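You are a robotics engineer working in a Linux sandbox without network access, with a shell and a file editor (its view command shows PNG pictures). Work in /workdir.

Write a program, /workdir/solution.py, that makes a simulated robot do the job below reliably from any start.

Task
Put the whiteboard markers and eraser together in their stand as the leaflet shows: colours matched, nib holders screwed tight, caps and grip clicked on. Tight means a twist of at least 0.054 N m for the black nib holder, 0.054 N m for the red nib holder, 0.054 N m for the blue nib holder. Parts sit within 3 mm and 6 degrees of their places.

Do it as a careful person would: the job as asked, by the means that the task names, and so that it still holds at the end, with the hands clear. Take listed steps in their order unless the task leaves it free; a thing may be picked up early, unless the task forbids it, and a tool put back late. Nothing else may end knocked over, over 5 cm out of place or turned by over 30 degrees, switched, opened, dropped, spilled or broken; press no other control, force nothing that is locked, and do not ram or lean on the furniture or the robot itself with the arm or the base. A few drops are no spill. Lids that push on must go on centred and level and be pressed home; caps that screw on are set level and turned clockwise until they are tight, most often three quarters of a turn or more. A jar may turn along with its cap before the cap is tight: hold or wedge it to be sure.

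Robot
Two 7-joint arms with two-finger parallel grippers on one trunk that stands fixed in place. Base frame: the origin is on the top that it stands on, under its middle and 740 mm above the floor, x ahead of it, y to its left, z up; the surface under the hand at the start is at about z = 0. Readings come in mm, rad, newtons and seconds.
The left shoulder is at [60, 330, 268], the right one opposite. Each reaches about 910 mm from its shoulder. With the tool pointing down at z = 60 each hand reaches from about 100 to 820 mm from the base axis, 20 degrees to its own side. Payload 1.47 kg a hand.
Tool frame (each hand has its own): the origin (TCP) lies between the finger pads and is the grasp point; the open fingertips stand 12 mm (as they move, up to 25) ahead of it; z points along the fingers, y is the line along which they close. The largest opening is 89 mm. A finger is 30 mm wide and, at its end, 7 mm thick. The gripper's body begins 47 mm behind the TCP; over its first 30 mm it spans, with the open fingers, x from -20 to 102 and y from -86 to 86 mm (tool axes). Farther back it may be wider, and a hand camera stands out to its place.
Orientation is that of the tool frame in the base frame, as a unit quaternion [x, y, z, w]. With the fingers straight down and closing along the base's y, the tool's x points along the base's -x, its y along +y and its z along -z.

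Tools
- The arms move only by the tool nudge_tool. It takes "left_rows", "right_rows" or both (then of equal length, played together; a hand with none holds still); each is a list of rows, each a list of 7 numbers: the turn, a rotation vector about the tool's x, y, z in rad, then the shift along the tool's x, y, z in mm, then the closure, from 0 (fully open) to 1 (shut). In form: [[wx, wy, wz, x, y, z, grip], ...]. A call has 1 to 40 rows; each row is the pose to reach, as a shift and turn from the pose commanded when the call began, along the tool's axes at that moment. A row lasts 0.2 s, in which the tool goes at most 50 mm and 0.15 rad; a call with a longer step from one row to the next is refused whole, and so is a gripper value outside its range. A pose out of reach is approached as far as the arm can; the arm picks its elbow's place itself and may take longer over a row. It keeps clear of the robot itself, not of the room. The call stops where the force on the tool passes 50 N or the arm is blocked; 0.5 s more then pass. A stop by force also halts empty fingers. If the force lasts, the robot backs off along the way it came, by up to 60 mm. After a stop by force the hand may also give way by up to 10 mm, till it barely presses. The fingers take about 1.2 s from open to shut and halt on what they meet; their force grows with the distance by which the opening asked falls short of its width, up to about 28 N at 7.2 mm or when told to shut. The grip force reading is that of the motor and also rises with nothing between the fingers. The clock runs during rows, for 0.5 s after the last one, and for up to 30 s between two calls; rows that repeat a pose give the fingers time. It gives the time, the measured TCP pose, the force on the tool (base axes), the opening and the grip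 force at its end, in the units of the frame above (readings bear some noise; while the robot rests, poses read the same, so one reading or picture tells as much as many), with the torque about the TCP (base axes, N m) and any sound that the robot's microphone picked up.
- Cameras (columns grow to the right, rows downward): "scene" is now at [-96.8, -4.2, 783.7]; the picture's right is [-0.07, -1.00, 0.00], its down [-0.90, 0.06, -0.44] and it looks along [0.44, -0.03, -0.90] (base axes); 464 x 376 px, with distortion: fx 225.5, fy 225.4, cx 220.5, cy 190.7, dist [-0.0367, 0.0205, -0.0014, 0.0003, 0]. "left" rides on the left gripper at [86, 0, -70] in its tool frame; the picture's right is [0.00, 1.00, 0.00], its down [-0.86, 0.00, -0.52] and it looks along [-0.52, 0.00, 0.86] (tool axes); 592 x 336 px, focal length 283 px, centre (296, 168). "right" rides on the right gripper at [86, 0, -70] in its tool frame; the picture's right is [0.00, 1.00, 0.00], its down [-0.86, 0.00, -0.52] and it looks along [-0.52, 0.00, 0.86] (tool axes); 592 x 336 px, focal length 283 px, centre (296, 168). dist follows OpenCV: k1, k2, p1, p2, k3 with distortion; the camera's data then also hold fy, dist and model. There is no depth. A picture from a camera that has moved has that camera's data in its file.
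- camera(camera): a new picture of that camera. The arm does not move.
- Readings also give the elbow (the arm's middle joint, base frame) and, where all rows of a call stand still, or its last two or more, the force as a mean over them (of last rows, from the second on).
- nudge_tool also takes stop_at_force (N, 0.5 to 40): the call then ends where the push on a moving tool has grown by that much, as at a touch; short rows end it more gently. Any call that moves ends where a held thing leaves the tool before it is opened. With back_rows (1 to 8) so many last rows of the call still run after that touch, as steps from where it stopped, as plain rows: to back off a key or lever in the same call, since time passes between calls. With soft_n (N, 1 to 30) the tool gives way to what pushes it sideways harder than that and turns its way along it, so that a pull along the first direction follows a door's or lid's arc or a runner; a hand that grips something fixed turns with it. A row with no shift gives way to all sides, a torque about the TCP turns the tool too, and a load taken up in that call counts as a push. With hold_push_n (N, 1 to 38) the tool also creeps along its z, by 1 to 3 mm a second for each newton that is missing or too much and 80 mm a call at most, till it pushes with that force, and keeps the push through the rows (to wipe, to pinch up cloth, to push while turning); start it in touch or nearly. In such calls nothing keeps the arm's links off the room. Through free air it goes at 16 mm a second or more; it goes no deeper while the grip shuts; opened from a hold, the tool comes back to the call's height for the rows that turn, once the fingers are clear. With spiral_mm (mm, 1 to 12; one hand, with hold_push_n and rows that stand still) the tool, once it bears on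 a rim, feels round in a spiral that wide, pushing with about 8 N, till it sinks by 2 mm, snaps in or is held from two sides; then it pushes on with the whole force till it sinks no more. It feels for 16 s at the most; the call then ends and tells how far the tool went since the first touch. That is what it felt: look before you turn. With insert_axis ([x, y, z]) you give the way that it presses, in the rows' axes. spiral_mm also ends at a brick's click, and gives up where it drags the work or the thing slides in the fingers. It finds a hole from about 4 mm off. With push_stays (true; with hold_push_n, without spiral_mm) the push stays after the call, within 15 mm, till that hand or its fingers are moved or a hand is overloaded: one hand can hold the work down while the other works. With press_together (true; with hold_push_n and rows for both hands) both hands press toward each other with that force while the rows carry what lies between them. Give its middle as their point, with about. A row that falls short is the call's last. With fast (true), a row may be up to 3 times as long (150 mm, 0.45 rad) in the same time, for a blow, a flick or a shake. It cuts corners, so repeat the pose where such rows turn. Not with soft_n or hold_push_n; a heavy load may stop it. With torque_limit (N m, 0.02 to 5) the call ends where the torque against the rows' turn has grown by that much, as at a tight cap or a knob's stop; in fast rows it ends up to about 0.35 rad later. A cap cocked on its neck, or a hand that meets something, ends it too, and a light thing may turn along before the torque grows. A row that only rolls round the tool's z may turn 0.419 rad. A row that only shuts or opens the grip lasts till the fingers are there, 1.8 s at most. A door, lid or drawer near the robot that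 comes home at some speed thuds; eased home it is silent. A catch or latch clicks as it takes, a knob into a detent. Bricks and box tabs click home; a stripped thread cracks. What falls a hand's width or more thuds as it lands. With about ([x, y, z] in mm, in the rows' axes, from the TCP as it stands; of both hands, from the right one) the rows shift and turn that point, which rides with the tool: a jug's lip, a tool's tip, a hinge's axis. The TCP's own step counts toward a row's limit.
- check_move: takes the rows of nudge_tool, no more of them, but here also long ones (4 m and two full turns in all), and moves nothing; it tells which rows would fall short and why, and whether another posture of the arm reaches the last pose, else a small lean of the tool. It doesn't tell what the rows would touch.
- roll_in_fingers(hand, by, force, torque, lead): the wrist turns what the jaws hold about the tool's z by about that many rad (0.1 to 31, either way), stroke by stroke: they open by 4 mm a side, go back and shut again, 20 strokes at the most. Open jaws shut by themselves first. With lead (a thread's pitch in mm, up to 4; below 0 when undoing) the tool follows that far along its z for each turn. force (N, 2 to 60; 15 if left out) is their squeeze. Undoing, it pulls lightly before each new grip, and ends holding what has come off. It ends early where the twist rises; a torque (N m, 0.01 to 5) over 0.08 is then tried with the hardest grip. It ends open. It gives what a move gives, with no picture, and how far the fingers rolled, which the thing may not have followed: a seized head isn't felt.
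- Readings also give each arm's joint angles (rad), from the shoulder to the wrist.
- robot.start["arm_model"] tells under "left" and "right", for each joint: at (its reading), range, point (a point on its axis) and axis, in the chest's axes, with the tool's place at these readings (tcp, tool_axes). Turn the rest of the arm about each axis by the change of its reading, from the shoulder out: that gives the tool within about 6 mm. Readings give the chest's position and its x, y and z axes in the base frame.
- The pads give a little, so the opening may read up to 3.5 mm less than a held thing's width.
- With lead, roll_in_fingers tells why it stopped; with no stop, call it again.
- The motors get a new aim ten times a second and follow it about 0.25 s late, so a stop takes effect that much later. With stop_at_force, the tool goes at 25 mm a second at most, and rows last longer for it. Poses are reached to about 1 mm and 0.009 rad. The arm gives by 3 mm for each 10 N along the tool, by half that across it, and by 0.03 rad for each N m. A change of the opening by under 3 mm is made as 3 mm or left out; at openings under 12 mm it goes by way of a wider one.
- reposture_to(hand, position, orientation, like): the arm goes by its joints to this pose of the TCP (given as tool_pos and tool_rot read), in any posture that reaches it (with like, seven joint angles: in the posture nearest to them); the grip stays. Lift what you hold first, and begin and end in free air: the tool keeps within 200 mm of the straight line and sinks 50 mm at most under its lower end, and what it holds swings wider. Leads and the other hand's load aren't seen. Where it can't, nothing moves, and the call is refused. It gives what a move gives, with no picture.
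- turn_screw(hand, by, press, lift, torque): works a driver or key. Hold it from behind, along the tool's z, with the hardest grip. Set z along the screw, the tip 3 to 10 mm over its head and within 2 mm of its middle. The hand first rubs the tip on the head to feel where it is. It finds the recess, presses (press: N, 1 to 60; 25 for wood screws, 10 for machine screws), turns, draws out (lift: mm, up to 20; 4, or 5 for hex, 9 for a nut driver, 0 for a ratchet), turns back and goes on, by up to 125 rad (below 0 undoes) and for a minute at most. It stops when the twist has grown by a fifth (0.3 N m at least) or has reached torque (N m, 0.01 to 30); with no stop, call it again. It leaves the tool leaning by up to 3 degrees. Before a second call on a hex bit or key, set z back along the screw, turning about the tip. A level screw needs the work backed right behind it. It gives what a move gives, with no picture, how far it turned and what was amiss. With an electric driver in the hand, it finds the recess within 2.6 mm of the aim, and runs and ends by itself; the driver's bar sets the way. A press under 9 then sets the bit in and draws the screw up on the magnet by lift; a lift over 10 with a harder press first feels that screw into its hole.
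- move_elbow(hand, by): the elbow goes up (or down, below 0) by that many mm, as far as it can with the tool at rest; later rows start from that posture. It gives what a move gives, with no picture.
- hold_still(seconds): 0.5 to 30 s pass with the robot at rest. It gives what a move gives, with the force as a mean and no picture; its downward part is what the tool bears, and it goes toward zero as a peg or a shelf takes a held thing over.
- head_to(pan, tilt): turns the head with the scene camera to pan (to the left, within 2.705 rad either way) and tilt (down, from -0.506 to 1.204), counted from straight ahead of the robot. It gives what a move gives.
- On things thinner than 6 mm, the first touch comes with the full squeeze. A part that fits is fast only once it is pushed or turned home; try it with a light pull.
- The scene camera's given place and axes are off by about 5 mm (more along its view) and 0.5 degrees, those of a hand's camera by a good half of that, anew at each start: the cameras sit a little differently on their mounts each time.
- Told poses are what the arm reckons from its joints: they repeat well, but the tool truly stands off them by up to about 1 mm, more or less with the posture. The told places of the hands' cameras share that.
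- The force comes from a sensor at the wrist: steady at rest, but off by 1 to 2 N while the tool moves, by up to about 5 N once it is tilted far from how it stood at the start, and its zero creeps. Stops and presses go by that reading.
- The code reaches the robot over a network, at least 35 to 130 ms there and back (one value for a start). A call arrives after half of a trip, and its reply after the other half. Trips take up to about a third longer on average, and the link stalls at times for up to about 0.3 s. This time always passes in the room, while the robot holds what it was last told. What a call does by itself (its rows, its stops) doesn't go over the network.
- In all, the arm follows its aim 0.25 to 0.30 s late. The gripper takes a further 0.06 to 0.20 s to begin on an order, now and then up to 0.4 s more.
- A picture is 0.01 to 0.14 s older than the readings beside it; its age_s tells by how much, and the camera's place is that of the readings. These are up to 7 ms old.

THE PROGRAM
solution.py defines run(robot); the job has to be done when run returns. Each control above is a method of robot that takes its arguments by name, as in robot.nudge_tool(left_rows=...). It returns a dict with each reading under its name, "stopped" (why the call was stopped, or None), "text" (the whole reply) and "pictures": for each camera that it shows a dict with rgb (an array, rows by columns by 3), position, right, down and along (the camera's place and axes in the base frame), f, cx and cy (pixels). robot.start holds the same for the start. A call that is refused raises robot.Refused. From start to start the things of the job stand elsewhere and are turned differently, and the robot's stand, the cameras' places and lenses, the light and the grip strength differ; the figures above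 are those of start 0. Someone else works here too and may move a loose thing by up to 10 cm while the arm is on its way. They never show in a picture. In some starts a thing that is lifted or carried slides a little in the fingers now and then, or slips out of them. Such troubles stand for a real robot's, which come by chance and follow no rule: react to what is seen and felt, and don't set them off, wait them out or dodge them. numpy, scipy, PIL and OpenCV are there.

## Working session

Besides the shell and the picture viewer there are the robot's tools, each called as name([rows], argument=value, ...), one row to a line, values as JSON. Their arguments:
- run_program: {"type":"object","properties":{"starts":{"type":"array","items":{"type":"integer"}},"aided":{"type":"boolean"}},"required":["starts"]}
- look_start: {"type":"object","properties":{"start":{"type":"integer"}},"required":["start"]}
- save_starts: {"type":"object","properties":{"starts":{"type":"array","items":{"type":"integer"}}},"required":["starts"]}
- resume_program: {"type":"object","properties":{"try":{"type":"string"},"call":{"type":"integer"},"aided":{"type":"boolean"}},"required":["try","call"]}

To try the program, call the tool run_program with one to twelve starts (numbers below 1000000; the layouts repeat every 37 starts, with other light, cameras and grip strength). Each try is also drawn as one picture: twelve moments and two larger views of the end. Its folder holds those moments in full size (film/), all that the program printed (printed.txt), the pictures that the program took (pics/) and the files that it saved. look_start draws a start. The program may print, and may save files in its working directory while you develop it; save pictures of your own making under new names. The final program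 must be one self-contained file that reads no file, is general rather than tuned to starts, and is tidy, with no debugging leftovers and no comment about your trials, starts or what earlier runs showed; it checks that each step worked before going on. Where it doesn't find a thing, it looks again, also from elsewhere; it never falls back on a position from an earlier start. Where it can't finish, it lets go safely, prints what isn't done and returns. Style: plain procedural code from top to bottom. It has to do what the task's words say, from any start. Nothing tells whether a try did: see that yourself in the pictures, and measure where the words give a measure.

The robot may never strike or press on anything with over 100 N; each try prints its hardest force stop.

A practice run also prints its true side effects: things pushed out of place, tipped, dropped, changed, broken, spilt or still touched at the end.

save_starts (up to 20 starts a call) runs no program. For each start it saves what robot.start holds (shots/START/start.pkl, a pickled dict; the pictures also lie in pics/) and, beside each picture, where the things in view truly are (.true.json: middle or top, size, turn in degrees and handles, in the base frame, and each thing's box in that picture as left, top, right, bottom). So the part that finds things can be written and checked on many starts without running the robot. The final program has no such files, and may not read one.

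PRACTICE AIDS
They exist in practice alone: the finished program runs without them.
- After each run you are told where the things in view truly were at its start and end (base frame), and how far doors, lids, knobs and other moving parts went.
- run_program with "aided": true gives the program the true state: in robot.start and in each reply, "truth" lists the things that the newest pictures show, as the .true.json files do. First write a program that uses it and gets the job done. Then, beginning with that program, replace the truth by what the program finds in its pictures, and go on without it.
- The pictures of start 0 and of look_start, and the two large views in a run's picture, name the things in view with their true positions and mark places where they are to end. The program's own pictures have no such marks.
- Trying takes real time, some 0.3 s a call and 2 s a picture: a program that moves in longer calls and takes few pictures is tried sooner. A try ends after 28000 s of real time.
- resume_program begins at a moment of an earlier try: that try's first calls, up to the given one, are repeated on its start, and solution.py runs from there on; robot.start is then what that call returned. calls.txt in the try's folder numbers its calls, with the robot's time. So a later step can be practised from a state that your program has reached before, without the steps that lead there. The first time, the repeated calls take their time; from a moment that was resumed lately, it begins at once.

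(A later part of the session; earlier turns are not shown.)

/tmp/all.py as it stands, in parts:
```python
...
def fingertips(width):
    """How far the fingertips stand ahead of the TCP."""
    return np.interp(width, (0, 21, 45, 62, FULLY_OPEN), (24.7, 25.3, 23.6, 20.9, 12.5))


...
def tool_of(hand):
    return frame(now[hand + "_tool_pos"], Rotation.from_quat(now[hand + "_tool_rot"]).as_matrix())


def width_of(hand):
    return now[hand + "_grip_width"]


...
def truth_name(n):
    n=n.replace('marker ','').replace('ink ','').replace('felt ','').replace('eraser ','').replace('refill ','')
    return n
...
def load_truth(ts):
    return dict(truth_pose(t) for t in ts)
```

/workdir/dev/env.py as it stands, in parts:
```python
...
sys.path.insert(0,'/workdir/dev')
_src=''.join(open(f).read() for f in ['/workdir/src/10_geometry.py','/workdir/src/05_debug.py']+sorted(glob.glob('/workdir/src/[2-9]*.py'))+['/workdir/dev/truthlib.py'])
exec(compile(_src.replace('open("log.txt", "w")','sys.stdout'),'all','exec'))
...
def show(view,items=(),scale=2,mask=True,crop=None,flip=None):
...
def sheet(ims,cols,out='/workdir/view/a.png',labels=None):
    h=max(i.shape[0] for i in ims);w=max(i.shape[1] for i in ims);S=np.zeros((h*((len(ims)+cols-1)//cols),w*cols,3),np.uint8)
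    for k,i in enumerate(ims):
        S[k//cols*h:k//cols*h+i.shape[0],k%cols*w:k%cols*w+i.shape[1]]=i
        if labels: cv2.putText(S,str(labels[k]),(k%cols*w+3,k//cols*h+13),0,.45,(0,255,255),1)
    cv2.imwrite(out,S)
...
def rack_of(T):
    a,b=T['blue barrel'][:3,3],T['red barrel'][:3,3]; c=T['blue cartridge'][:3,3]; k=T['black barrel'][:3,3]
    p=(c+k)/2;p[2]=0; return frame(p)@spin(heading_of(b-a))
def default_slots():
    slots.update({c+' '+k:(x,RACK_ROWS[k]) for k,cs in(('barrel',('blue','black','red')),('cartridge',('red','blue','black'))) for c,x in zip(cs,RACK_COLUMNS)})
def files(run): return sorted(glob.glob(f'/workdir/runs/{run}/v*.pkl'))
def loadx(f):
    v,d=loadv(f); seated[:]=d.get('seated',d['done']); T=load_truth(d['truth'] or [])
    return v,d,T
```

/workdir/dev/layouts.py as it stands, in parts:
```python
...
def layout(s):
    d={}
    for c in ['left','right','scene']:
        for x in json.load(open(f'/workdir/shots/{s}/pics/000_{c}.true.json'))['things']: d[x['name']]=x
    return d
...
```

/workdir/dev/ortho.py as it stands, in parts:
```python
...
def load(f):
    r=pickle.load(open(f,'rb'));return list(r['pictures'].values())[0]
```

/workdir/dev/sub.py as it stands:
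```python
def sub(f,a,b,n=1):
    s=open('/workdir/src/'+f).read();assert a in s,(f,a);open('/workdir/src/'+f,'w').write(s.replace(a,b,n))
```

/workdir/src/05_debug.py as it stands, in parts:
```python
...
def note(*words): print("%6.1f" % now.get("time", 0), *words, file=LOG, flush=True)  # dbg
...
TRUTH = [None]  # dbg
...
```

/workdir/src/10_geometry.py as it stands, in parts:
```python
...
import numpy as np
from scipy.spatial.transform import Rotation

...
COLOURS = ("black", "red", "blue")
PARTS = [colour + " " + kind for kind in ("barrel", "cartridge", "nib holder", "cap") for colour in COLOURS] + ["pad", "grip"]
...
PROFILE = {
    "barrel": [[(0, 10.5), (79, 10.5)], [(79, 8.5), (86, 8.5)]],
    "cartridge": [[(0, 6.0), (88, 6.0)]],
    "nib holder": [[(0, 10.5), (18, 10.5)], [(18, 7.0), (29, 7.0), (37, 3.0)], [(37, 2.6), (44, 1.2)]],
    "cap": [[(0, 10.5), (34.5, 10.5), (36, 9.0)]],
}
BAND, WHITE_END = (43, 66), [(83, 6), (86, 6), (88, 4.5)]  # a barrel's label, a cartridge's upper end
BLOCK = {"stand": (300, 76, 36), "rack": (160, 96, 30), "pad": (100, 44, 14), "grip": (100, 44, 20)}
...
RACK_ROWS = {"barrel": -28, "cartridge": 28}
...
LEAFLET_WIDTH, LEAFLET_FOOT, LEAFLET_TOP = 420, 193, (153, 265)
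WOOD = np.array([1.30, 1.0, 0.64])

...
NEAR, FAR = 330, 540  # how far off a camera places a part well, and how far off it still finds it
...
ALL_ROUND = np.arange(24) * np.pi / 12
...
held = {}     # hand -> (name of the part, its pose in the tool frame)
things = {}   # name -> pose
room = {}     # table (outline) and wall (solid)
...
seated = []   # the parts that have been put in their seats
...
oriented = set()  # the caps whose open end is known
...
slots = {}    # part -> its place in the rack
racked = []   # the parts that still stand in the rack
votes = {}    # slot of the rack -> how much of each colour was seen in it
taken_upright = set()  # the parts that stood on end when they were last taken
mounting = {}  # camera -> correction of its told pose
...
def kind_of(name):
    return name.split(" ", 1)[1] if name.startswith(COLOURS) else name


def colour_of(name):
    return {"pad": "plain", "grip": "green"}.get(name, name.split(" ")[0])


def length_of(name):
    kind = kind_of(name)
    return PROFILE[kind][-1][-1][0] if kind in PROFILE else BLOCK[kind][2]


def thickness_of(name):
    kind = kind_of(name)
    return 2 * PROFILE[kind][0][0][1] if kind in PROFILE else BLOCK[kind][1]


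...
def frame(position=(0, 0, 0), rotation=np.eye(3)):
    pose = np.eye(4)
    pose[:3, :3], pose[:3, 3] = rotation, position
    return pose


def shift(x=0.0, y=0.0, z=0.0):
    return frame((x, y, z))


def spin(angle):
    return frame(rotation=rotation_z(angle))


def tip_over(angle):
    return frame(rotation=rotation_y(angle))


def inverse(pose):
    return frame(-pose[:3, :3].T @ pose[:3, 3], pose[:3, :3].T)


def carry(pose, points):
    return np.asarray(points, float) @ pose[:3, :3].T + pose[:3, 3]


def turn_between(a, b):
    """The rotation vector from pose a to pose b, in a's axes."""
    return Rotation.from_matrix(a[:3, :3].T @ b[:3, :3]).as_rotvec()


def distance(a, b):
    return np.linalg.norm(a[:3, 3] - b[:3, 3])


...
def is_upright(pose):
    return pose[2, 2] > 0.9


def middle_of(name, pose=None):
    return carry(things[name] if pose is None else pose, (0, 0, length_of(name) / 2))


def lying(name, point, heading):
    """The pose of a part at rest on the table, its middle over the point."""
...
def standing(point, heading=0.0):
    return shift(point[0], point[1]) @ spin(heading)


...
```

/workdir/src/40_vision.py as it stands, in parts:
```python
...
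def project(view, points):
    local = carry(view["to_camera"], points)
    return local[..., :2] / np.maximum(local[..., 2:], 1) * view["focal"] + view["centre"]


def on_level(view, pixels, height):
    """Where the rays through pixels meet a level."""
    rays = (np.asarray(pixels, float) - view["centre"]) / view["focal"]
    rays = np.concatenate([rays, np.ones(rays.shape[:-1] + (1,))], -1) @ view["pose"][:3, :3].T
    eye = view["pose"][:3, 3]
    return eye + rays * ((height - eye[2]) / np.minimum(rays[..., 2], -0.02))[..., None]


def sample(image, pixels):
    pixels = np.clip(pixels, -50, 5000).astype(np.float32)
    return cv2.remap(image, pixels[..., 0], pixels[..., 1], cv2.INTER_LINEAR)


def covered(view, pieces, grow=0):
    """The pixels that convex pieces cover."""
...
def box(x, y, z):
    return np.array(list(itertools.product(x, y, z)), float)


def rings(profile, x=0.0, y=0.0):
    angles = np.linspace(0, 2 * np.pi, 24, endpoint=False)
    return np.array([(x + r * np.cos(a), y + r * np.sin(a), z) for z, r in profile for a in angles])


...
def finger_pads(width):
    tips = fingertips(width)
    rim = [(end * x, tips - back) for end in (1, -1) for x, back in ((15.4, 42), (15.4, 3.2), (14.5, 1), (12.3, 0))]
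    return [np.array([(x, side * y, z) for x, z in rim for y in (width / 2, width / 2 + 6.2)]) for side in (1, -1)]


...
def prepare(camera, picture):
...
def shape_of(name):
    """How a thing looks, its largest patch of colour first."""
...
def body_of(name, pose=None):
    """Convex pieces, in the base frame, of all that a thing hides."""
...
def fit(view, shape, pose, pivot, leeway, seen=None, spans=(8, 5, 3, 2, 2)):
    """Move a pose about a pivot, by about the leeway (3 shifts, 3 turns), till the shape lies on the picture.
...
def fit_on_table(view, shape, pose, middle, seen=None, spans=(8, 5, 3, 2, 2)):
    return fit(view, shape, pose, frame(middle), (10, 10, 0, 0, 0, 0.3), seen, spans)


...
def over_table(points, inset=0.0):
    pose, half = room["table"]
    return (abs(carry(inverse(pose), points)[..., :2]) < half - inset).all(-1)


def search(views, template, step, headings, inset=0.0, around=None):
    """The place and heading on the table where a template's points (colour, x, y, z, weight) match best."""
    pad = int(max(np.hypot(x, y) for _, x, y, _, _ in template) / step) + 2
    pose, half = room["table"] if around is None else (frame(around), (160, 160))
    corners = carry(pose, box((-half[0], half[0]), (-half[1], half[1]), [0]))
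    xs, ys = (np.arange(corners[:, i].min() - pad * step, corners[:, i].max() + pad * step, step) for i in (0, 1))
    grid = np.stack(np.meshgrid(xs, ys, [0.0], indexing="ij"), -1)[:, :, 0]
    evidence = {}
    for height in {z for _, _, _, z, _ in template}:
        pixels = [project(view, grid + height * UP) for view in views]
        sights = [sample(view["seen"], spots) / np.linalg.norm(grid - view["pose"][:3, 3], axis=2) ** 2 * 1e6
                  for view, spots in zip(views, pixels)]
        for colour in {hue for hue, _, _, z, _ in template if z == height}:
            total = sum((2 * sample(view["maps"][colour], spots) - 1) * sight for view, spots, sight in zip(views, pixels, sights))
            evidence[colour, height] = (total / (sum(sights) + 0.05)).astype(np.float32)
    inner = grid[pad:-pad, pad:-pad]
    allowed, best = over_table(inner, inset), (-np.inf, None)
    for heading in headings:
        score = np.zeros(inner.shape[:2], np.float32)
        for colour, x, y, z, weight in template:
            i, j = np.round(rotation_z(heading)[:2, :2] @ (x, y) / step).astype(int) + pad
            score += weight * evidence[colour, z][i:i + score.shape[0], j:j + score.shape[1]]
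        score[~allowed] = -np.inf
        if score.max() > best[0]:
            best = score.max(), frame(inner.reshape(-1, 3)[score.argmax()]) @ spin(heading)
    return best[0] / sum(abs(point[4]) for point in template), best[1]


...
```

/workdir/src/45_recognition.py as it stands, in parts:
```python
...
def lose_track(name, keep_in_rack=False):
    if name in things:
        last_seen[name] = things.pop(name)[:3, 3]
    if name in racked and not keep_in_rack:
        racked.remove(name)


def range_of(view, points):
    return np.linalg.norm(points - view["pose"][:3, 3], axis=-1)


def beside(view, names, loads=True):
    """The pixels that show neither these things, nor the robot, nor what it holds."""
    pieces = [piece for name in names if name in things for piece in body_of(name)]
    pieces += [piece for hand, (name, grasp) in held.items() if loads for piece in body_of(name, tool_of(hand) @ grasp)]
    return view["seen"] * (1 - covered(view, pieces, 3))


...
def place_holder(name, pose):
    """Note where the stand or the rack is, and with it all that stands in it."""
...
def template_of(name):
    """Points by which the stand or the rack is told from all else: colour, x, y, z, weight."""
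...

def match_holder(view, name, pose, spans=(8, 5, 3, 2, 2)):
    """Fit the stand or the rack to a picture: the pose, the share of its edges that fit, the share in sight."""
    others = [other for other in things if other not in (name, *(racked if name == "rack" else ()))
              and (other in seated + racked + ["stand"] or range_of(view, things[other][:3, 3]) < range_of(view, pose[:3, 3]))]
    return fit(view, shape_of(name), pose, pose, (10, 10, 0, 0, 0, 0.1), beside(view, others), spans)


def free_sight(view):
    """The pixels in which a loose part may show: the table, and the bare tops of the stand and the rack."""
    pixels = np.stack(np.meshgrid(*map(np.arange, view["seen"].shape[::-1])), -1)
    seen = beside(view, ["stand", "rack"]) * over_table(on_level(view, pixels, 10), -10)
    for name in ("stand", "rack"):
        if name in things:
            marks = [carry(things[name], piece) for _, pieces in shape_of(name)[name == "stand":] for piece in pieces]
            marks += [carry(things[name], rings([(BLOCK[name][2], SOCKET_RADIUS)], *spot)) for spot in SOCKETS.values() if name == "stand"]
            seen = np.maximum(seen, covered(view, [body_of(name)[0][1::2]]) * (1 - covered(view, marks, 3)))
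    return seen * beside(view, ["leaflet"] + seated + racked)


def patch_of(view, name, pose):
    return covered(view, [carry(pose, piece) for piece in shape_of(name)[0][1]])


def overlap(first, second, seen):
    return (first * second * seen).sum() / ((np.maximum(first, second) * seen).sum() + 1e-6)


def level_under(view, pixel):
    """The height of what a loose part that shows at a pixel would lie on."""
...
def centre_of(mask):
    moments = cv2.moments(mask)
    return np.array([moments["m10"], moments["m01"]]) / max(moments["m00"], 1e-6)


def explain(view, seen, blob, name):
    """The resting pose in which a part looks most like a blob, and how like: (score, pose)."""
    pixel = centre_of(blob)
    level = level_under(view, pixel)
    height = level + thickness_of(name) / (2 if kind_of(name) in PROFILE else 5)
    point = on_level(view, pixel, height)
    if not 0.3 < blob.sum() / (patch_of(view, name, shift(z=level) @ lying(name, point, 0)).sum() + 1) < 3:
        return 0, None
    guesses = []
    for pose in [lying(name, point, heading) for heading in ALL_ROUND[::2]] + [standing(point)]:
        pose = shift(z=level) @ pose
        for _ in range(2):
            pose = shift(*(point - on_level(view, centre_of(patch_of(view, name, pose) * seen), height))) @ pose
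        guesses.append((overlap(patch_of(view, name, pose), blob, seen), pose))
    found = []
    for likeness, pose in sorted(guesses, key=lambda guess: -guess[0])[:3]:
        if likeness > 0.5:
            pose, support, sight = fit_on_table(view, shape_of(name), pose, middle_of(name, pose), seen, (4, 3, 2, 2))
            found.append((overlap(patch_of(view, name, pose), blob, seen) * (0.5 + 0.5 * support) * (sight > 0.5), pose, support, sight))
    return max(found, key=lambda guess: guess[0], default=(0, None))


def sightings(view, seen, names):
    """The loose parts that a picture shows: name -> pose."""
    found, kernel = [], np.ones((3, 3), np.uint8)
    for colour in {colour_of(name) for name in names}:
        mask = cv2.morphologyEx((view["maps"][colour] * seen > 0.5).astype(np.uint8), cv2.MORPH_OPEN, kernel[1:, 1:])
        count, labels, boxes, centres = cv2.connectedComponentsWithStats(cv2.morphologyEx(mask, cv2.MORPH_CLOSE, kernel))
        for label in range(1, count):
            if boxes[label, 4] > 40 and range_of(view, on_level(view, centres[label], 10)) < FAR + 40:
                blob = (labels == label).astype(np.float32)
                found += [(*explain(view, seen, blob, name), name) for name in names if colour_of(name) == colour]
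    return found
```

View /workdir/view/a.png

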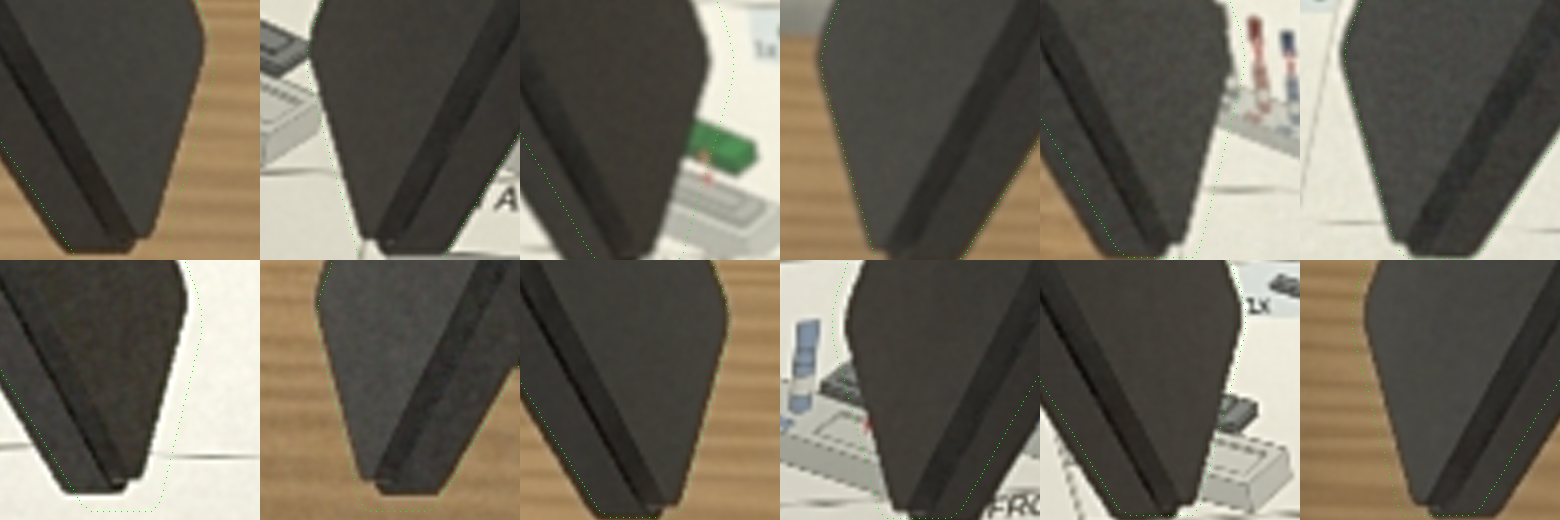

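```bash
cd /workdir; cat > /tmp/e.py <<'EOF'
exec(open('/workdir/dev/sub.py').read())
sub('40_vision.py','''    tips = fingertips(width)
    rim = [''','''    tips, half = fingertips(width) - 0.5, width / 2 + 0.7
    rim = [''')
sub('40_vision.py','for y in (width / 2, width / 2 + 6.2)])','for y in (half, half + 6.2)])')
sub('40_vision.py','def search(views, template, step, headings, inset=0.0, around=None):','def search(views, template, step, headings, inset=0.0):')
sub('40_vision.py','''    pose, half = room["table"] if around is None else (frame(around), (160, 160))
''','''    pose, half = room["table"]
''')
sub('10_geometry.py','from scipy.spatial.transform import Rotation','from scipy.optimize import linear_sum_assignment\nfrom scipy.spatial.transform import Rotation')
sub('10_geometry.py','votes = {}    # slot of the rack -> how much of each colour was seen in it','tints = {}    # slot of the rack -> the sum of the colours that were seen in it')
s=open('/workdir/src/45_recognition.py').read()
a=s.index('def match_holder(');b=s.index('def free_sight(')
s=s[:a]+'''def match_holder(view, name, pose):
    """Fit the stand or the rack to a picture: its pose, how well its edges and its colours agree, the share in sight."""
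    seen = beside(view, seated + (racked if name == "stand" else []))
    pose, support, sight = fit(view, shape_of(name), pose, pose, (10, 10, 0, 0, 0, 0.1), seen, (12, 8, 5, 3, 2, 2))
    template = template_of(name)
    pixels = project(view, carry(pose, [point[1:4] for point in template]))[None]
    weights = sample(seen, pixels)[0] * [point[4] for point in template]
    evidence = [sample(view["maps"][point[0]], pixels)[0, i] for i, point in enumerate(template)]
    return pose, support, (weights @ evidence + 1) / (weights.sum() + 1), sight


def steepness(view, point):
    return (view["pose"][2, 3] - point[2]) / range_of(view, point)


def follow_holder(view, name):
    """Bring the place of the stand or the rack up to date, or give it up where the picture tells against it."""
    believed, top = things[name], carry(things[name], (0, 0, BLOCK[name][2]))
    pose, support, agreement, sight = match_holder(view, name, believed)
    change = (inverse(believed) @ pose)[:2, 3]  # dbg
    if sight > 0.05: note("   follow", name, change, "%.1f" % np.degrees(turn_between(believed, pose)[2]), "sup %.2f agr %.2f sight %.2f r %.0f steep %.2f" % (support, agreement, sight, range_of(view, top), steepness(view, top)))  # dbg
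    if sight < 0.2 or range_of(view, top) > FAR or steepness(view, top) < 0.3:
        return
    if support > 0.55 and agreement > 0.7:
        if range_of(view, top) < NEAR or distance(pose, believed) > 8:
            place_holder(name, pose)
    elif sight > 0.3 and (support < 0.3 or agreement < 0.6):
        note("lost", name)  # dbg
        for part in [name] + (racked if name == "rack" else []):
            lose_track(part, keep_in_rack=True)


def find_holders(views):
    """Search the pictures for the stand and the rack, as far as they are missing."""
    for name in [name for name in missing_holders()]:
        masked = [dict(view, seen=beside(view, ["leaflet", "stand"])) for view in views]
        score, rough = search(masked, template_of(name), 4, np.radians(np.arange(0, 360, 3)))
        matches = [match_holder(view, name, rough) for view in masked if score > 0.35]
        matches = [match for match in matches if match[1] > 0.55 and match[2] > 0.75 and match[3] > 0.45]
        note("search", name, "%.2f" % score, rough[:2, 3], [np.round(match[1:], 2) for match in matches])  # dbg
        if matches:
            place_holder(name, max(matches, key=lambda match: match[1] * match[3])[0])


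def missing_holders():
    return [name for name in ("stand", "rack") if name not in things and (name == "stand" or racked)]


def sort_rack(view):
    """Tell which part stands in which slot: of a row, the red one looks reddest and the blue one bluest."""
    for part in racked:
        shaft = rings([(z, thickness_of(part) / 2 - 1) for z in ((68, 84) if kind_of(part) == "barrel" else (45, 80))])
        top = [carry(things[part], rings(WHITE_END))] if kind_of(part) == "cartridge" else []
        mine = covered(view, [carry(things[part], shaft)]) * (1 - covered(view, top, 2))
        mine *= beside(view, [other for other in racked if other != part])
        tints[slots[part]] = tints.get(slots[part], 1.0) + (view["rgb"] * mine[..., None]).sum((0, 1))
    for kind in RACK_ROWS:
        parts = [part for part in racked if kind_of(part) == kind]
        places = [slots[part] for part in parts]
        likeness = [[np.log(tints[place]) @ TINT[colour_of(part)] for place in places] for part in parts]
        if parts:
            slots.update((parts[i], places[j]) for i, j in zip(*linear_sum_assignment(likeness, maximize=True)))
    place_holder("rack", things["rack"])


'''+s[b:]
a=s.index('def explain(')
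s=s[:a]+'''def explain(view, seen, blob, name):
    """The resting pose in which a part looks most like a blob, and how like: (score, pose)."""
    pixel = centre_of(blob)
    level = level_under(view, pixel)
    height = level + thickness_of(name) / (2 if kind_of(name) in PROFILE else 5)
    point = on_level(view, pixel, height)
    if not 0.3 < blob.sum() / (patch_of(view, name, shift(z=level) @ lying(name, point, 0)).sum() + 1) < 3:
        return 0, None
    guesses = []
    headings = ALL_ROUND[:12] if kind_of(name) in ("cap", "pad", "grip") else ALL_ROUND
    for pose in [lying(name, point, heading) for heading in headings] + [standing(point)]:
        pose = shift(z=level) @ pose
        for _ in range(2):
            pose = shift(*(point - on_level(view, centre_of(patch_of(view, name, pose) * seen), height))) @ pose
        guesses.append((overlap(patch_of(view, name, pose), blob, seen), pose))
    found = [(0, None)]
    for likeness, pose in sorted(guesses, key=lambda guess: -guess[0])[:4]:
        if likeness > 0.5:
            pose, support, sight = fit_on_table(view, shape_of(name), pose, middle_of(name, pose), seen, (4, 3, 2, 2))
            found.append((overlap(patch_of(view, name, pose), blob, seen) * (0.5 + 0.5 * support) * (sight > 0.7), pose))
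    return max(found, key=lambda guess: guess[0])


def sightings(view, seen, names):
    """The poses of those loose parts, all of one colour, that a picture shows."""
    kernel = np.ones((3, 3), np.uint8)
    mask = (view["maps"][colour_of(names[0])] * seen > 0.5).astype(np.uint8)
    mask = cv2.morphologyEx(cv2.morphologyEx(mask, cv2.MORPH_OPEN, kernel), cv2.MORPH_CLOSE, kernel)
    count, labels, boxes, centres = cv2.connectedComponentsWithStats(mask)
    blobs = [(labels == label).astype(np.float32) for label in range(1, count)
             if boxes[label, 4] > 40 and range_of(view, on_level(view, centres[label], 10)) < FAR + 40]
    if not blobs:
        return {}
    options = [[explain(view, seen, blob, name) for blob in blobs] for name in names]
    merits = np.array([[max(score - 0.56, 0) for score, _ in row] for row in options])
    SCORES[0] = {names[i]: (merits[i, j] + 0.56, merits[:, j] + 0.56) for i, j in zip(*linear_sum_assignment(merits, maximize=True))}  # dbg
    return {names[i]: options[i][j][1] for i, j in zip(*linear_sum_assignment(merits, maximize=True)) if merits[i, j] > 0}


def end_for_end(name, pose):
    """The pose of a cap or a block that is turned round on its place."""
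    return pose @ (spin(np.pi) if kind_of(name) in BLOCK else shift(z=length_of(name)) @ tip_over(np.pi) @ spin(np.pi))


def is_contradicted(view, seen, name, found):
    """Whether a picture shows the place of a loose part bare, or another part there."""
    patch, middle = patch_of(view, name, things[name]), middle_of(name)
    if any(np.linalg.norm(middle_of(other, pose) - middle) < 14 for other, pose in found.items() if other != name):
        return range_of(view, middle) < NEAR
    around = covered(view, body_of(name), 5) * seen
    in_sight = (patch * seen).sum() > 0.9 * patch.sum() > 40 and sample(seen, project(view, box((-9, 9), (-9, 9), [0]) + middle)[None]).min() > 0.9
    return in_sight and range_of(view, middle) < FAR and (view["maps"][colour_of(name)] * around).sum() < 0.25 * patch.sum()


def note_parts(view, focus):
    """Bring the places of the loose parts up to date."""
    seen, busy = free_sight(view), seated + racked + [name for name, _ in held.values()]
    for colour in ("plain", "green") + COLOURS[::-1]:
        names = [name for name in PARTS if colour_of(name) == colour and name not in busy]
        found = sightings(view, seen, names) if names else {}
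        for name in names:
            if name in things and is_contradicted(view, seen, name, found):
                note("gone", name, things[name][:3, 3])  # dbg
                oriented.discard(name)
                lose_track(name)
            if name == focus and name in things and name not in found:
                pose, support, _ = fit_on_table(view, shape_of(name), things[name], middle_of(name), seen)
                note("   tracked", name, support)  # dbg
                found.update({name: pose} if support > 0.5 else {})
        for name, pose in found.items():
            middle = middle_of(name, pose)
            if name not in things or name == focus or (range_of(view, middle) < NEAR and steepness(view, middle) > 0.5):
                note_part(view, name, pose)
        seen = seen * (1 - covered(view, [piece for name, pose in found.items() for piece in body_of(name, pose)], 2))


def note_part(view, name, pose):
    """Take a sighting for true; a cap's open end is the one that looks dark within."""
    axis = 0 if kind_of(name) in BLOCK else 2
    if name not in things or np.linalg.norm(middle_of(name, pose) - middle_of(name)) > 20:
        oriented.discard(name)
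    elif kind_of(name) in ("cap", "pad", "grip") and pose[:3, axis] @ things[name][:3, axis] < 0:
        pose = end_for_end(name, pose)
    things[name] = pose
    sight = (view["pose"][:3, 3] - middle_of(name)) / range_of(view, middle_of(name))
    if kind_of(name) == "cap" and abs(sight @ pose[:3, 2]) > 0.5 and range_of(view, middle_of(name)) < NEAR:
        facing = end_for_end(name, pose) if sight @ pose[:3, 2] > 0 else pose
        end, whole = covered(view, [carry(facing, rings([(0, 5.5)]))]), patch_of(view, name, pose)
        shade = np.median(view["rgb"][end > 0].sum(1)) / np.percentile(view["rgb"][whole > 0].sum(1), 75)
        SHADE[0] = shade, abs(sight @ pose[:3, 2]), facing  # dbg
        if (end * view["seen"]).sum() > 0.95 * end.sum() and not 0.35 < shade < 0.45:
            things[name] = facing if shade < 0.4 else end_for_end(name, facing)
            oriented.add(name)
    if OFF(name): note("   noted", name, OFF(name), "r %.0f" % range_of(view, middle_of(name)), name in oriented)  # dbg


def take_stock(views, focus=None):
    """Bring what is known of the things up to date with the last of these pictures."""
    for name in [name for name in ("stand", "rack") if name in things and (name == "stand" or racked)]:
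        follow_holder(views[-1], name)
    find_holders(views)
    if racked and "rack" in things:
        sort_rack(views[-1])
    if not missing_holders():
        note_parts(views[-1], focus)


def measure_hold(view):
    """See how far the part in the camera's own hand has slid or swung between the fingers."""
    hand = view["camera"]
    (name, grasp), tool = held[hand], tool_of(hand)
    pivot = tool @ shift(z=fingertips(width_of(hand)) - 8)
    fits = [fit(view, shape_of(name), tool @ grasp, pivot, (4, 0, 4, 0, 0.03, 0), spans=spans)
            for spans in ((5, 3, 2, 2), (20, 12, 8, 5, 3, 2, 2))]
    pose, support, sight = max(fits, key=lambda result: result[1])
    note("   measured", name, (inverse(tool) @ pose - grasp)[:3, 3], "%.1f" % np.degrees(turn_between(tool @ grasp, pose)[1]), [np.round(result[1:], 2) for result in fits])  # dbg
    if support > 0.5 and sight > 0.25:
        held[hand] = name, inverse(tool) @ pose
'''
open('/workdir/src/45_recognition.py','w').write(s)
sub('10_geometry.py','''WOOD = np''','''TINT = {"black": (0, 0, 0), "red": (1, -1, 0), "blue": (-1, 0, 1)}
WOOD = np''')
open('/workdir/src/05_debug.py','a').write('''SCORES, SHADE = [None], [None]  # dbg
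def OFF(name): return [str((middle_of(name) - t["centre"]).round(1)) for t in TRUTH[0] or [] if truth_name(t["name"]) == name] or "?"  # dbg
''')
EOF
python3 /tmp/e.py
cat >> dev/env.py <<'EOF'
def load_state(f):
    """state from truth, for pictures of oracle runs"""
    v,d,T=loadx(f); s=int(f.split('start')[1].split('/')[0]); L=load_truth(layout(s).values()); default_slots()
    if 'stand' in T: things['stand']=T['stand']
    things.setdefault('stand',L['stand']); things['rack']=rack_of(L); H=[h[0] for h in held.values()]
    for n in T:
        if n not in seated+racked+H and n!='leaflet' and (kind_of(n) in PROFILE and T[n][2,3]>7 and is_upright(T[n]) or n in('pad','grip') and T[n][2,3]>20): seated.append(n); things[n]=T[n]
    for n in racked: things[n]=L[n]
    TRUTH[0]=d['truth']
    if '/01' in f or '/02' in f and int(f.split('runs/')[1][:3])<25:
        h=v['camera']
        if h in mounting: mounting[h]=mounting[h]@shift(z=-2.1); v=prepare(h,d['picture'])
    return v,d,T,L
EOF
cat > dev/t_hold.py <<'EOF'
exec(open('/workdir/dev/env.py').read())
ims=[];lab=[];note=lambda *a:0
rng=np.random.default_rng(0)
for run in sys.argv[1:]:
  for f in files(run):
    d=pickle.load(open(f,'rb'))
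    if d['camera'] not in d['held']: continue
    v,d,T,L=load_state(f); h=v['camera']; n,g=held[h]; tool=tool_of(h)
    tr=[t for t in d['truth'] if truth_name(t['name'])==n]
    err=lambda: (tool[:3,:3].T@(middle_of(n,tool@held[h][1])-tr[0]['centre']))[[0,2]] if tr else np.zeros(2)*np.nan
    tilt=lambda: np.degrees(np.arccos(min(1,(tool@held[h][1])[2,2])))
    out='%s %-16s prior %s tilt %s'%(f[19:30]+f[-7:-4],n,err().round(1),tr and tr[0]['tilt'])
    for dx,dz in((0,0),(4,0),(-4,0),(0,4)):
        held[h]=n,shift(dx,0,dz)@g; measure_hold(v); out+=' | %5.1f %5.1f %3.1f'%(*err(),tilt())
        if dx==dz==0: ims.append(show(v,[(shape_of(n),tool@held[h][1],(0,255,0))],1.3,False,(middle_of(n,tool@g),100))); lab.append(f[23:30]+f[-7:-4])
    print(out)
sheet(ims[:56],8,labels=lab)
EOF
python3 dev/t_hold.py 019_start0 019_start5 | cut -c9-
```

```text
07.007 black barrel     prior [-0.2  1.1] tilt 1 |  -0.2   1.1 0.1 |   3.8   1.1 0.1 |  -4.2   1.1 0.1 |  -0.2   5.1 0.1
08.008 black barrel     prior [-1.6  0.6] tilt 1 |  -1.6   0.6 0.4 |   2.4   0.6 0.4 |  -5.6   0.6 0.4 |  -1.6   4.6 0.4
09.009 black barrel     prior [-0.7 -0.3] tilt 1 |  -0.7  -0.3 0.0 |   3.3  -0.3 0.0 |  -4.7  -0.3 0.0 |  -0.7   3.7 0.0
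12.012 red barrel       prior [-0.8  0.4] tilt 1 |  -0.8   0.4 0.1 |   3.2   0.4 0.1 |  -4.8   0.4 0.1 |  -0.8   4.4 0.1
15.015 blue barrel      prior [-0.2  0.2] tilt 0 |  -0.2   0.2 0.2 |   3.8   0.2 0.2 |  -4.2   0.2 0.2 |  -0.2   4.2 0.2
18.018 black cartridge  prior [-0.6  0.9] tilt 0 |  -6.3   1.2 1.5 |   3.4   0.9 0.1 |  -8.1   2.9 1.1 |  -8.2   3.0 1.4
21.021 red cartridge    prior [ 0.4 -0.4] tilt 1 |   0.4  -0.4 0.3 |   4.4  -0.4 0.3 |  -3.6  -0.4 0.3 |   0.4   3.6 0.3
24.024 blue cartridge   prior [-0.5 -0.5] tilt 0 |  -6.4  -1.3 0.8 |  -5.3  -2.6 1.4 |  -8.8  -0.8 0.4 |  -8.0   2.2 1.1
31.031 black nib holder prior [-2.6  1.9] tilt 2 |  -2.6   1.9 0.0 |   1.4   1.9 0.0 |  -6.6   1.9 0.0 |  -2.6   5.9 0.0
35.035 red nib holder   prior [-3.2  1.8] tilt 2 |  -3.2   1.8 0.0 |   0.8   1.8 0.0 |  -7.2   1.8 0.0 |  -3.2   5.8 0.0
55.055 black cap        prior [ 0.1 -0.7] tilt 0 |  -2.4   0.1 0.6 |  -2.0  -0.3 1.0 |  -2.7   0.5 0.3 |  -2.8   0.7 0.1
75.075 pad              prior [-0.1  2.7] tilt 0 |  -0.1   2.7 0.2 |   3.9   2.7 0.2 |  -4.1   2.7 0.2 |  -0.1   6.7 0.2
78.078 grip             prior [ 0.1 -0.1] tilt 0 |  -0.8   1.0 1.1 |  -0.8   0.9 1.1 |  -0.8   1.0 1.1 |  -0.8   1.0 1.1
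05.005 black barrel     prior [-0.6  0.6] tilt 0 |  -0.6   0.6 0.3 |   3.4   0.6 0.3 |  -4.6   0.6 0.3 |  -0.6   4.6 0.3
08.008 red barrel       prior [-0.6 -0.1] tilt 0 |  -0.6  -0.1 0.4 |   3.4  -0.1 0.4 |  -4.6  -0.1 0.4 |  -0.6   3.9 0.4
09.009 red barrel       prior [-1.1  0.4] tilt 1 |  -1.1   0.4 0.3 |   2.9   0.4 0.3 |  -5.1   0.4 0.3 |  -1.1   4.4 0.3
12.012 blue barrel      prior [0.2 0.1] tilt 1 |   0.2   0.1 0.2 |   4.2   0.1 0.2 |  -3.8   0.1 0.2 |   0.2   4.1 0.2
15.015 black cartridge  prior [0.1 0.1] tilt 0 |  -3.8  -0.6 0.9 |  -2.5  -1.8 1.2 |  -4.9   0.6 0.6 |  -4.6   0.6 0.6
18.018 red cartridge    prior [-0.7  0.2] tilt 1 |  -0.7   0.2 0.4 |   3.3   0.2 0.4 |  -9.4  -1.4 0.6 |  -0.7   4.2 0.4
19.019 red cartridge    prior [-1.4  0.4] tilt 1 |  -1.4   0.4 0.1 |   2.6   0.4 0.1 |  -5.4   0.4 0.1 |  -1.4   4.4 0.1
20.020 red cartridge    prior [-1.1  1.5] tilt 2 |  -1.1   1.5 0.3 |   2.9   1.5 0.3 |  -8.3   0.3 0.9 |  -1.1   5.5 0.3
22.022 red cartridge    prior [-0.2 -0.8] tilt 0 |  -0.2  -0.8 0.0 |   3.8  -0.8 0.0 |  -4.2  -0.8 0.0 |  -0.2   3.2 0.0
25.025 blue cartridge   prior [-0.6 -0.5] tilt 1 |  -0.6  -0.5 0.3 |   3.4  -0.5 0.3 |  -4.6  -0.5 0.3 |  -0.6   3.5 0.3
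28.028 black nib holder prior [0.5 1.4] tilt 2 |  -2.3   0.6 0.4 |  -1.4  -0.3 0.7 |  -3.1   1.5 0.1 |  -3.2   1.6 0.1
32.032 red nib holder   prior [0.5 0.3] tilt 1 |   0.5   0.3 0.2 |   4.5   0.3 0.2 |  -3.5   0.3 0.2 |   0.5   4.3 0.2
38.038 blue nib holder  prior [0.4 1.1] tilt 2 |  -0.6   0.3 0.3 |   0.2  -0.4 0.1 |  -1.7   1.3 0.3 |  -1.5   1.2 0.4
49.049 black cap        prior [-0.3  1.5] tilt 0 |  -1.5   0.0 0.1 |  -0.6  -1.2 0.3 |  -2.2   1.1 0.3 |  -2.8   2.1 0.2
54.054 red cap          prior [-0.   0.4] tilt 0 |   0.5  -2.8 1.2 |   0.1  -1.5 0.2 |  -4.0   0.4 0.2 |  -0.0   4.4 0.2
58.058 pad              prior [-0.7  1.9] tilt 0 |  -0.7   1.9 0.3 |   3.3   1.9 0.3 |  -4.7   1.9 0.3 |  -0.7   5.9 0.3
61.061 grip             prior [-0.5 -0.4] tilt 0 |  -1.4   2.0 3.0 |  -1.3   1.9 2.9 |  -1.4   2.0 3.0 |  -1.4   2.1 3.0
```

View /workdir/view/a.png

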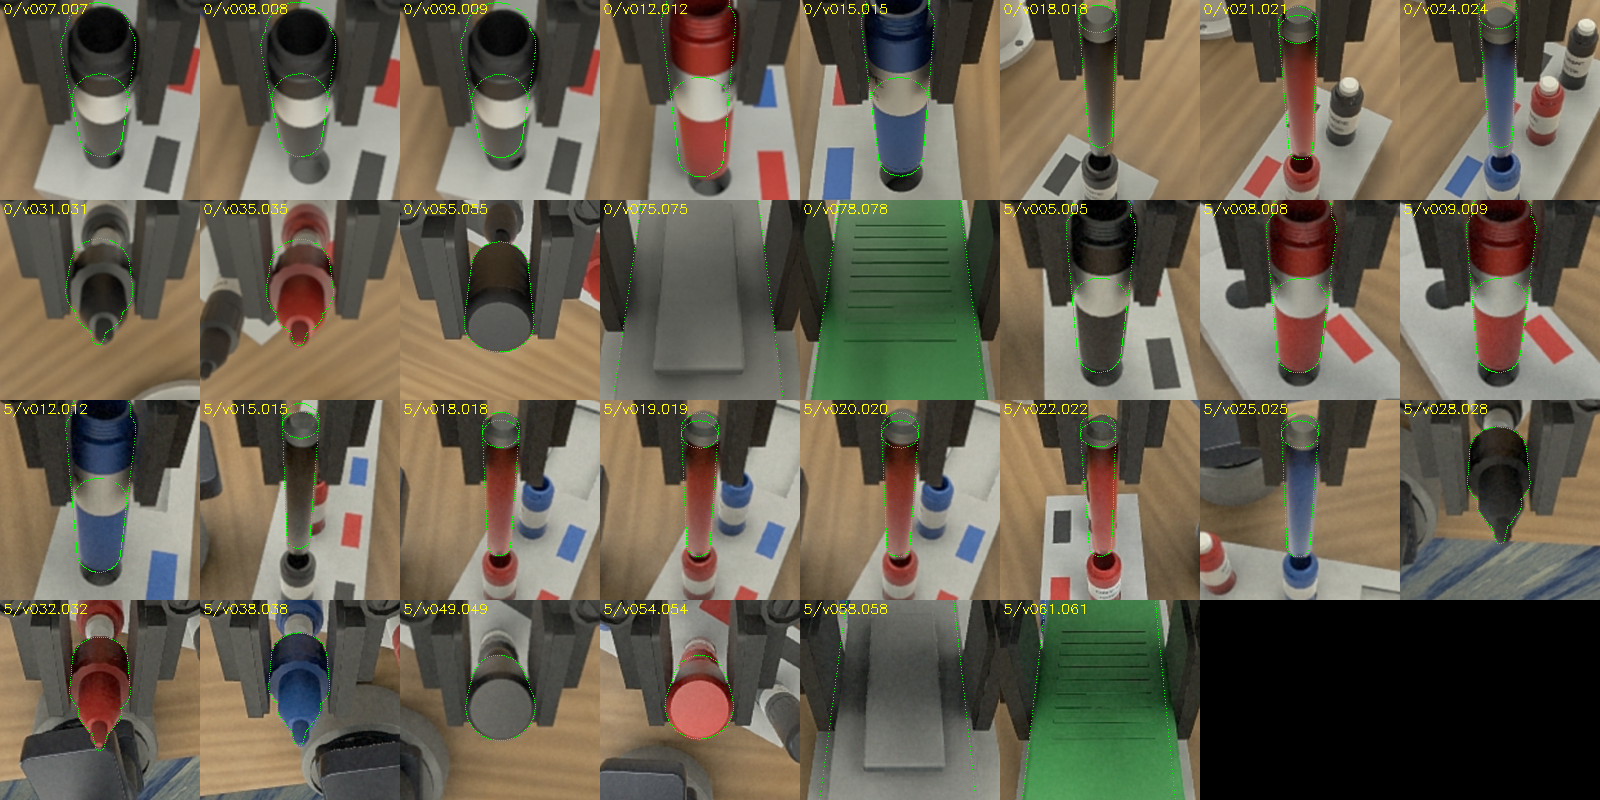

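```bash
cd /workdir; for r in 018_start2 019_start0 019_start5 019_start8 024_start5; do echo == $r; grep -E "hold |gripped|LOST" runs/$r/log.txt | sed 's/  */ /g' | awk '{k=$2 $3 $4 $5; if($2=="hold"){ if(k==p){n++; last=$0; next} } if(n) print "   ..(+" n ") " last; n=0; p=k; if($2=="gripped") g=$0; else {if(g) print g; g=""; print}}' | cut -c1-120 | head -30; done
```

```text
== 018_start2
== 019_start0
 302.4 gripped black nib holder right 20.8 [ 0.55 -0.39 -0.31] [ 0.7 0.1 -0.1]
 309.8 hold black nib holder [ 2.74 0.64 -1.68] 2 w 20.8 reposture_to
   ..(+1)  311.9 hold black nib holder [ 2.62 1.17 -1.94] 2 w 20.8 nudge_tool
 446.9 gripped red nib holder right 21.2 [-0.24 0.12 -0.31] [-0.9 0. 0.8]
 451.9 hold red nib holder [ 3.03 -0.99 -0.85] 1 w 21.2 reposture_to
   ..(+7)  462.7 hold red nib holder [ 3.38 2.11 -2.17] 2 w 21.2 nudge_tool
== 019_start5
 213.3 gripped red cartridge left 11.6 [-0.3 0.4 -0.14] [-0.1 -0.4 0.7]
 274.5 hold red cartridge [ 2.13 0.25 -2.13] 2 w 11.6 nudge_tool
   ..(+6)  308.6 hold red cartridge [ 1.39 0.16 -2.75] 3 w 12.0 nudge_tool
== 019_start8
 259.3 gripped black cartridge right 12.0 [-0.2 0. -0.34] [-0.3 0. 0.3]
 297.8 hold black cartridge [-2.32 -0.55 -0.85] 4 w 12.0 nudge_tool
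 298.6 hold black cartridge [-2.18 0.1 -1.15] 4 w 12.0 nudge_tool
 299.4 hold black cartridge [-2.2 0.26 -1.25] 4 w 12.0 nudge_tool
 300.7 hold black cartridge [-2.36 -0.3 -0.43] 5 w 12.0 nudge_tool
 301.5 hold black cartridge [-2.73 0.03 -0.35] 4 w 12.0 nudge_tool
 302.3 hold black cartridge [-2.92 -0.12 -0.85] 4 w 12.0 nudge_tool
 303.9 hold black cartridge [-2.45 0.06 -0.85] 4 w 12.0 nudge_tool
 305.2 hold black cartridge [-2.7 0.6 -0.95] 4 w 12.0 nudge_tool
 322.4 hold black cartridge [-4.17 0.71 -2.53] 7 w 12.0 nudge_tool
 323.2 hold black cartridge [-4.27 0.35 -2.33] 7 w 12.0 nudge_tool
 324.0 hold black cartridge [-4.07 0.91 -2.24] 7 w 12.0 nudge_tool
 325.4 hold black cartridge [-3.93 -0.06 -2.03] 7 w 12.0 nudge_tool
 326.9 hold black cartridge [-4.53 0.37 -2.04] 7 w 12.0 nudge_tool
 327.9 hold black cartridge [-3.97 0.44 -1.63] 7 w 12.0 nudge_tool
 328.7 hold black cartridge [-4.11 0.61 -2.03] 7 w 12.0 nudge_tool
 330.0 hold black cartridge [-4.36 -0.19 -1.86] 7 w 12.0 nudge_tool
 330.8 hold black cartridge [-3.62 0.68 -2.03] 7 w 12.0 nudge_tool
 331.6 hold black cartridge [-3.77 -0.38 -2.06] 7 w 12.0 nudge_tool
 333.2 hold black cartridge [-4.17 0.11 -1.96] 7 w 12.0 nudge_tool
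 334.5 hold black cartridge [-4.57 -0.35 -1.96] 8 w 12.0 nudge_tool
 345.4 hold black cartridge [-7.64 0.11 -3.14] 13 w 12.0 nudge_tool
 346.7 hold black cartridge [-7.75 0.07 -3.14] 13 w 12.0 nudge_tool
 371.6 gripped red cartridge right 12.0 [-0.3 -0.64 -0.18] [0.1 0. 0.3]
 405.2 hold red cartridge [-2.18 0.16 -1.9 ] 5 w 12.0 nudge_tool
 406.1 hold red cartridge [-2.78 0.3 -2.1 ] 5 w 12.0 nudge_tool
 406.9 hold red cartridge [-2.49 1.04 -1.9 ] 5 w 12.0 nudge_tool
 408.3 hold red cartridge [-2.88 0.41 -2.02] 5 w 12.0 nudge_tool
 409.7 hold red cartridge [-2.48 0.22 -1.88] 5 w 12.0 nudge_tool
 410.6 hold red cartridge [-3. 1.11 -2.27] 6 w 12.0 nudge_tool
== 024_start5
 95.7 gripped black nib holder left 20.7 [ 0.19 -0.56 -0.51] [ 0.4 -1.1 0.2]
 97.6 hold black nib holder [-3.55 0.73 -0.4 ] 1 w 20.7 nudge_tool
```

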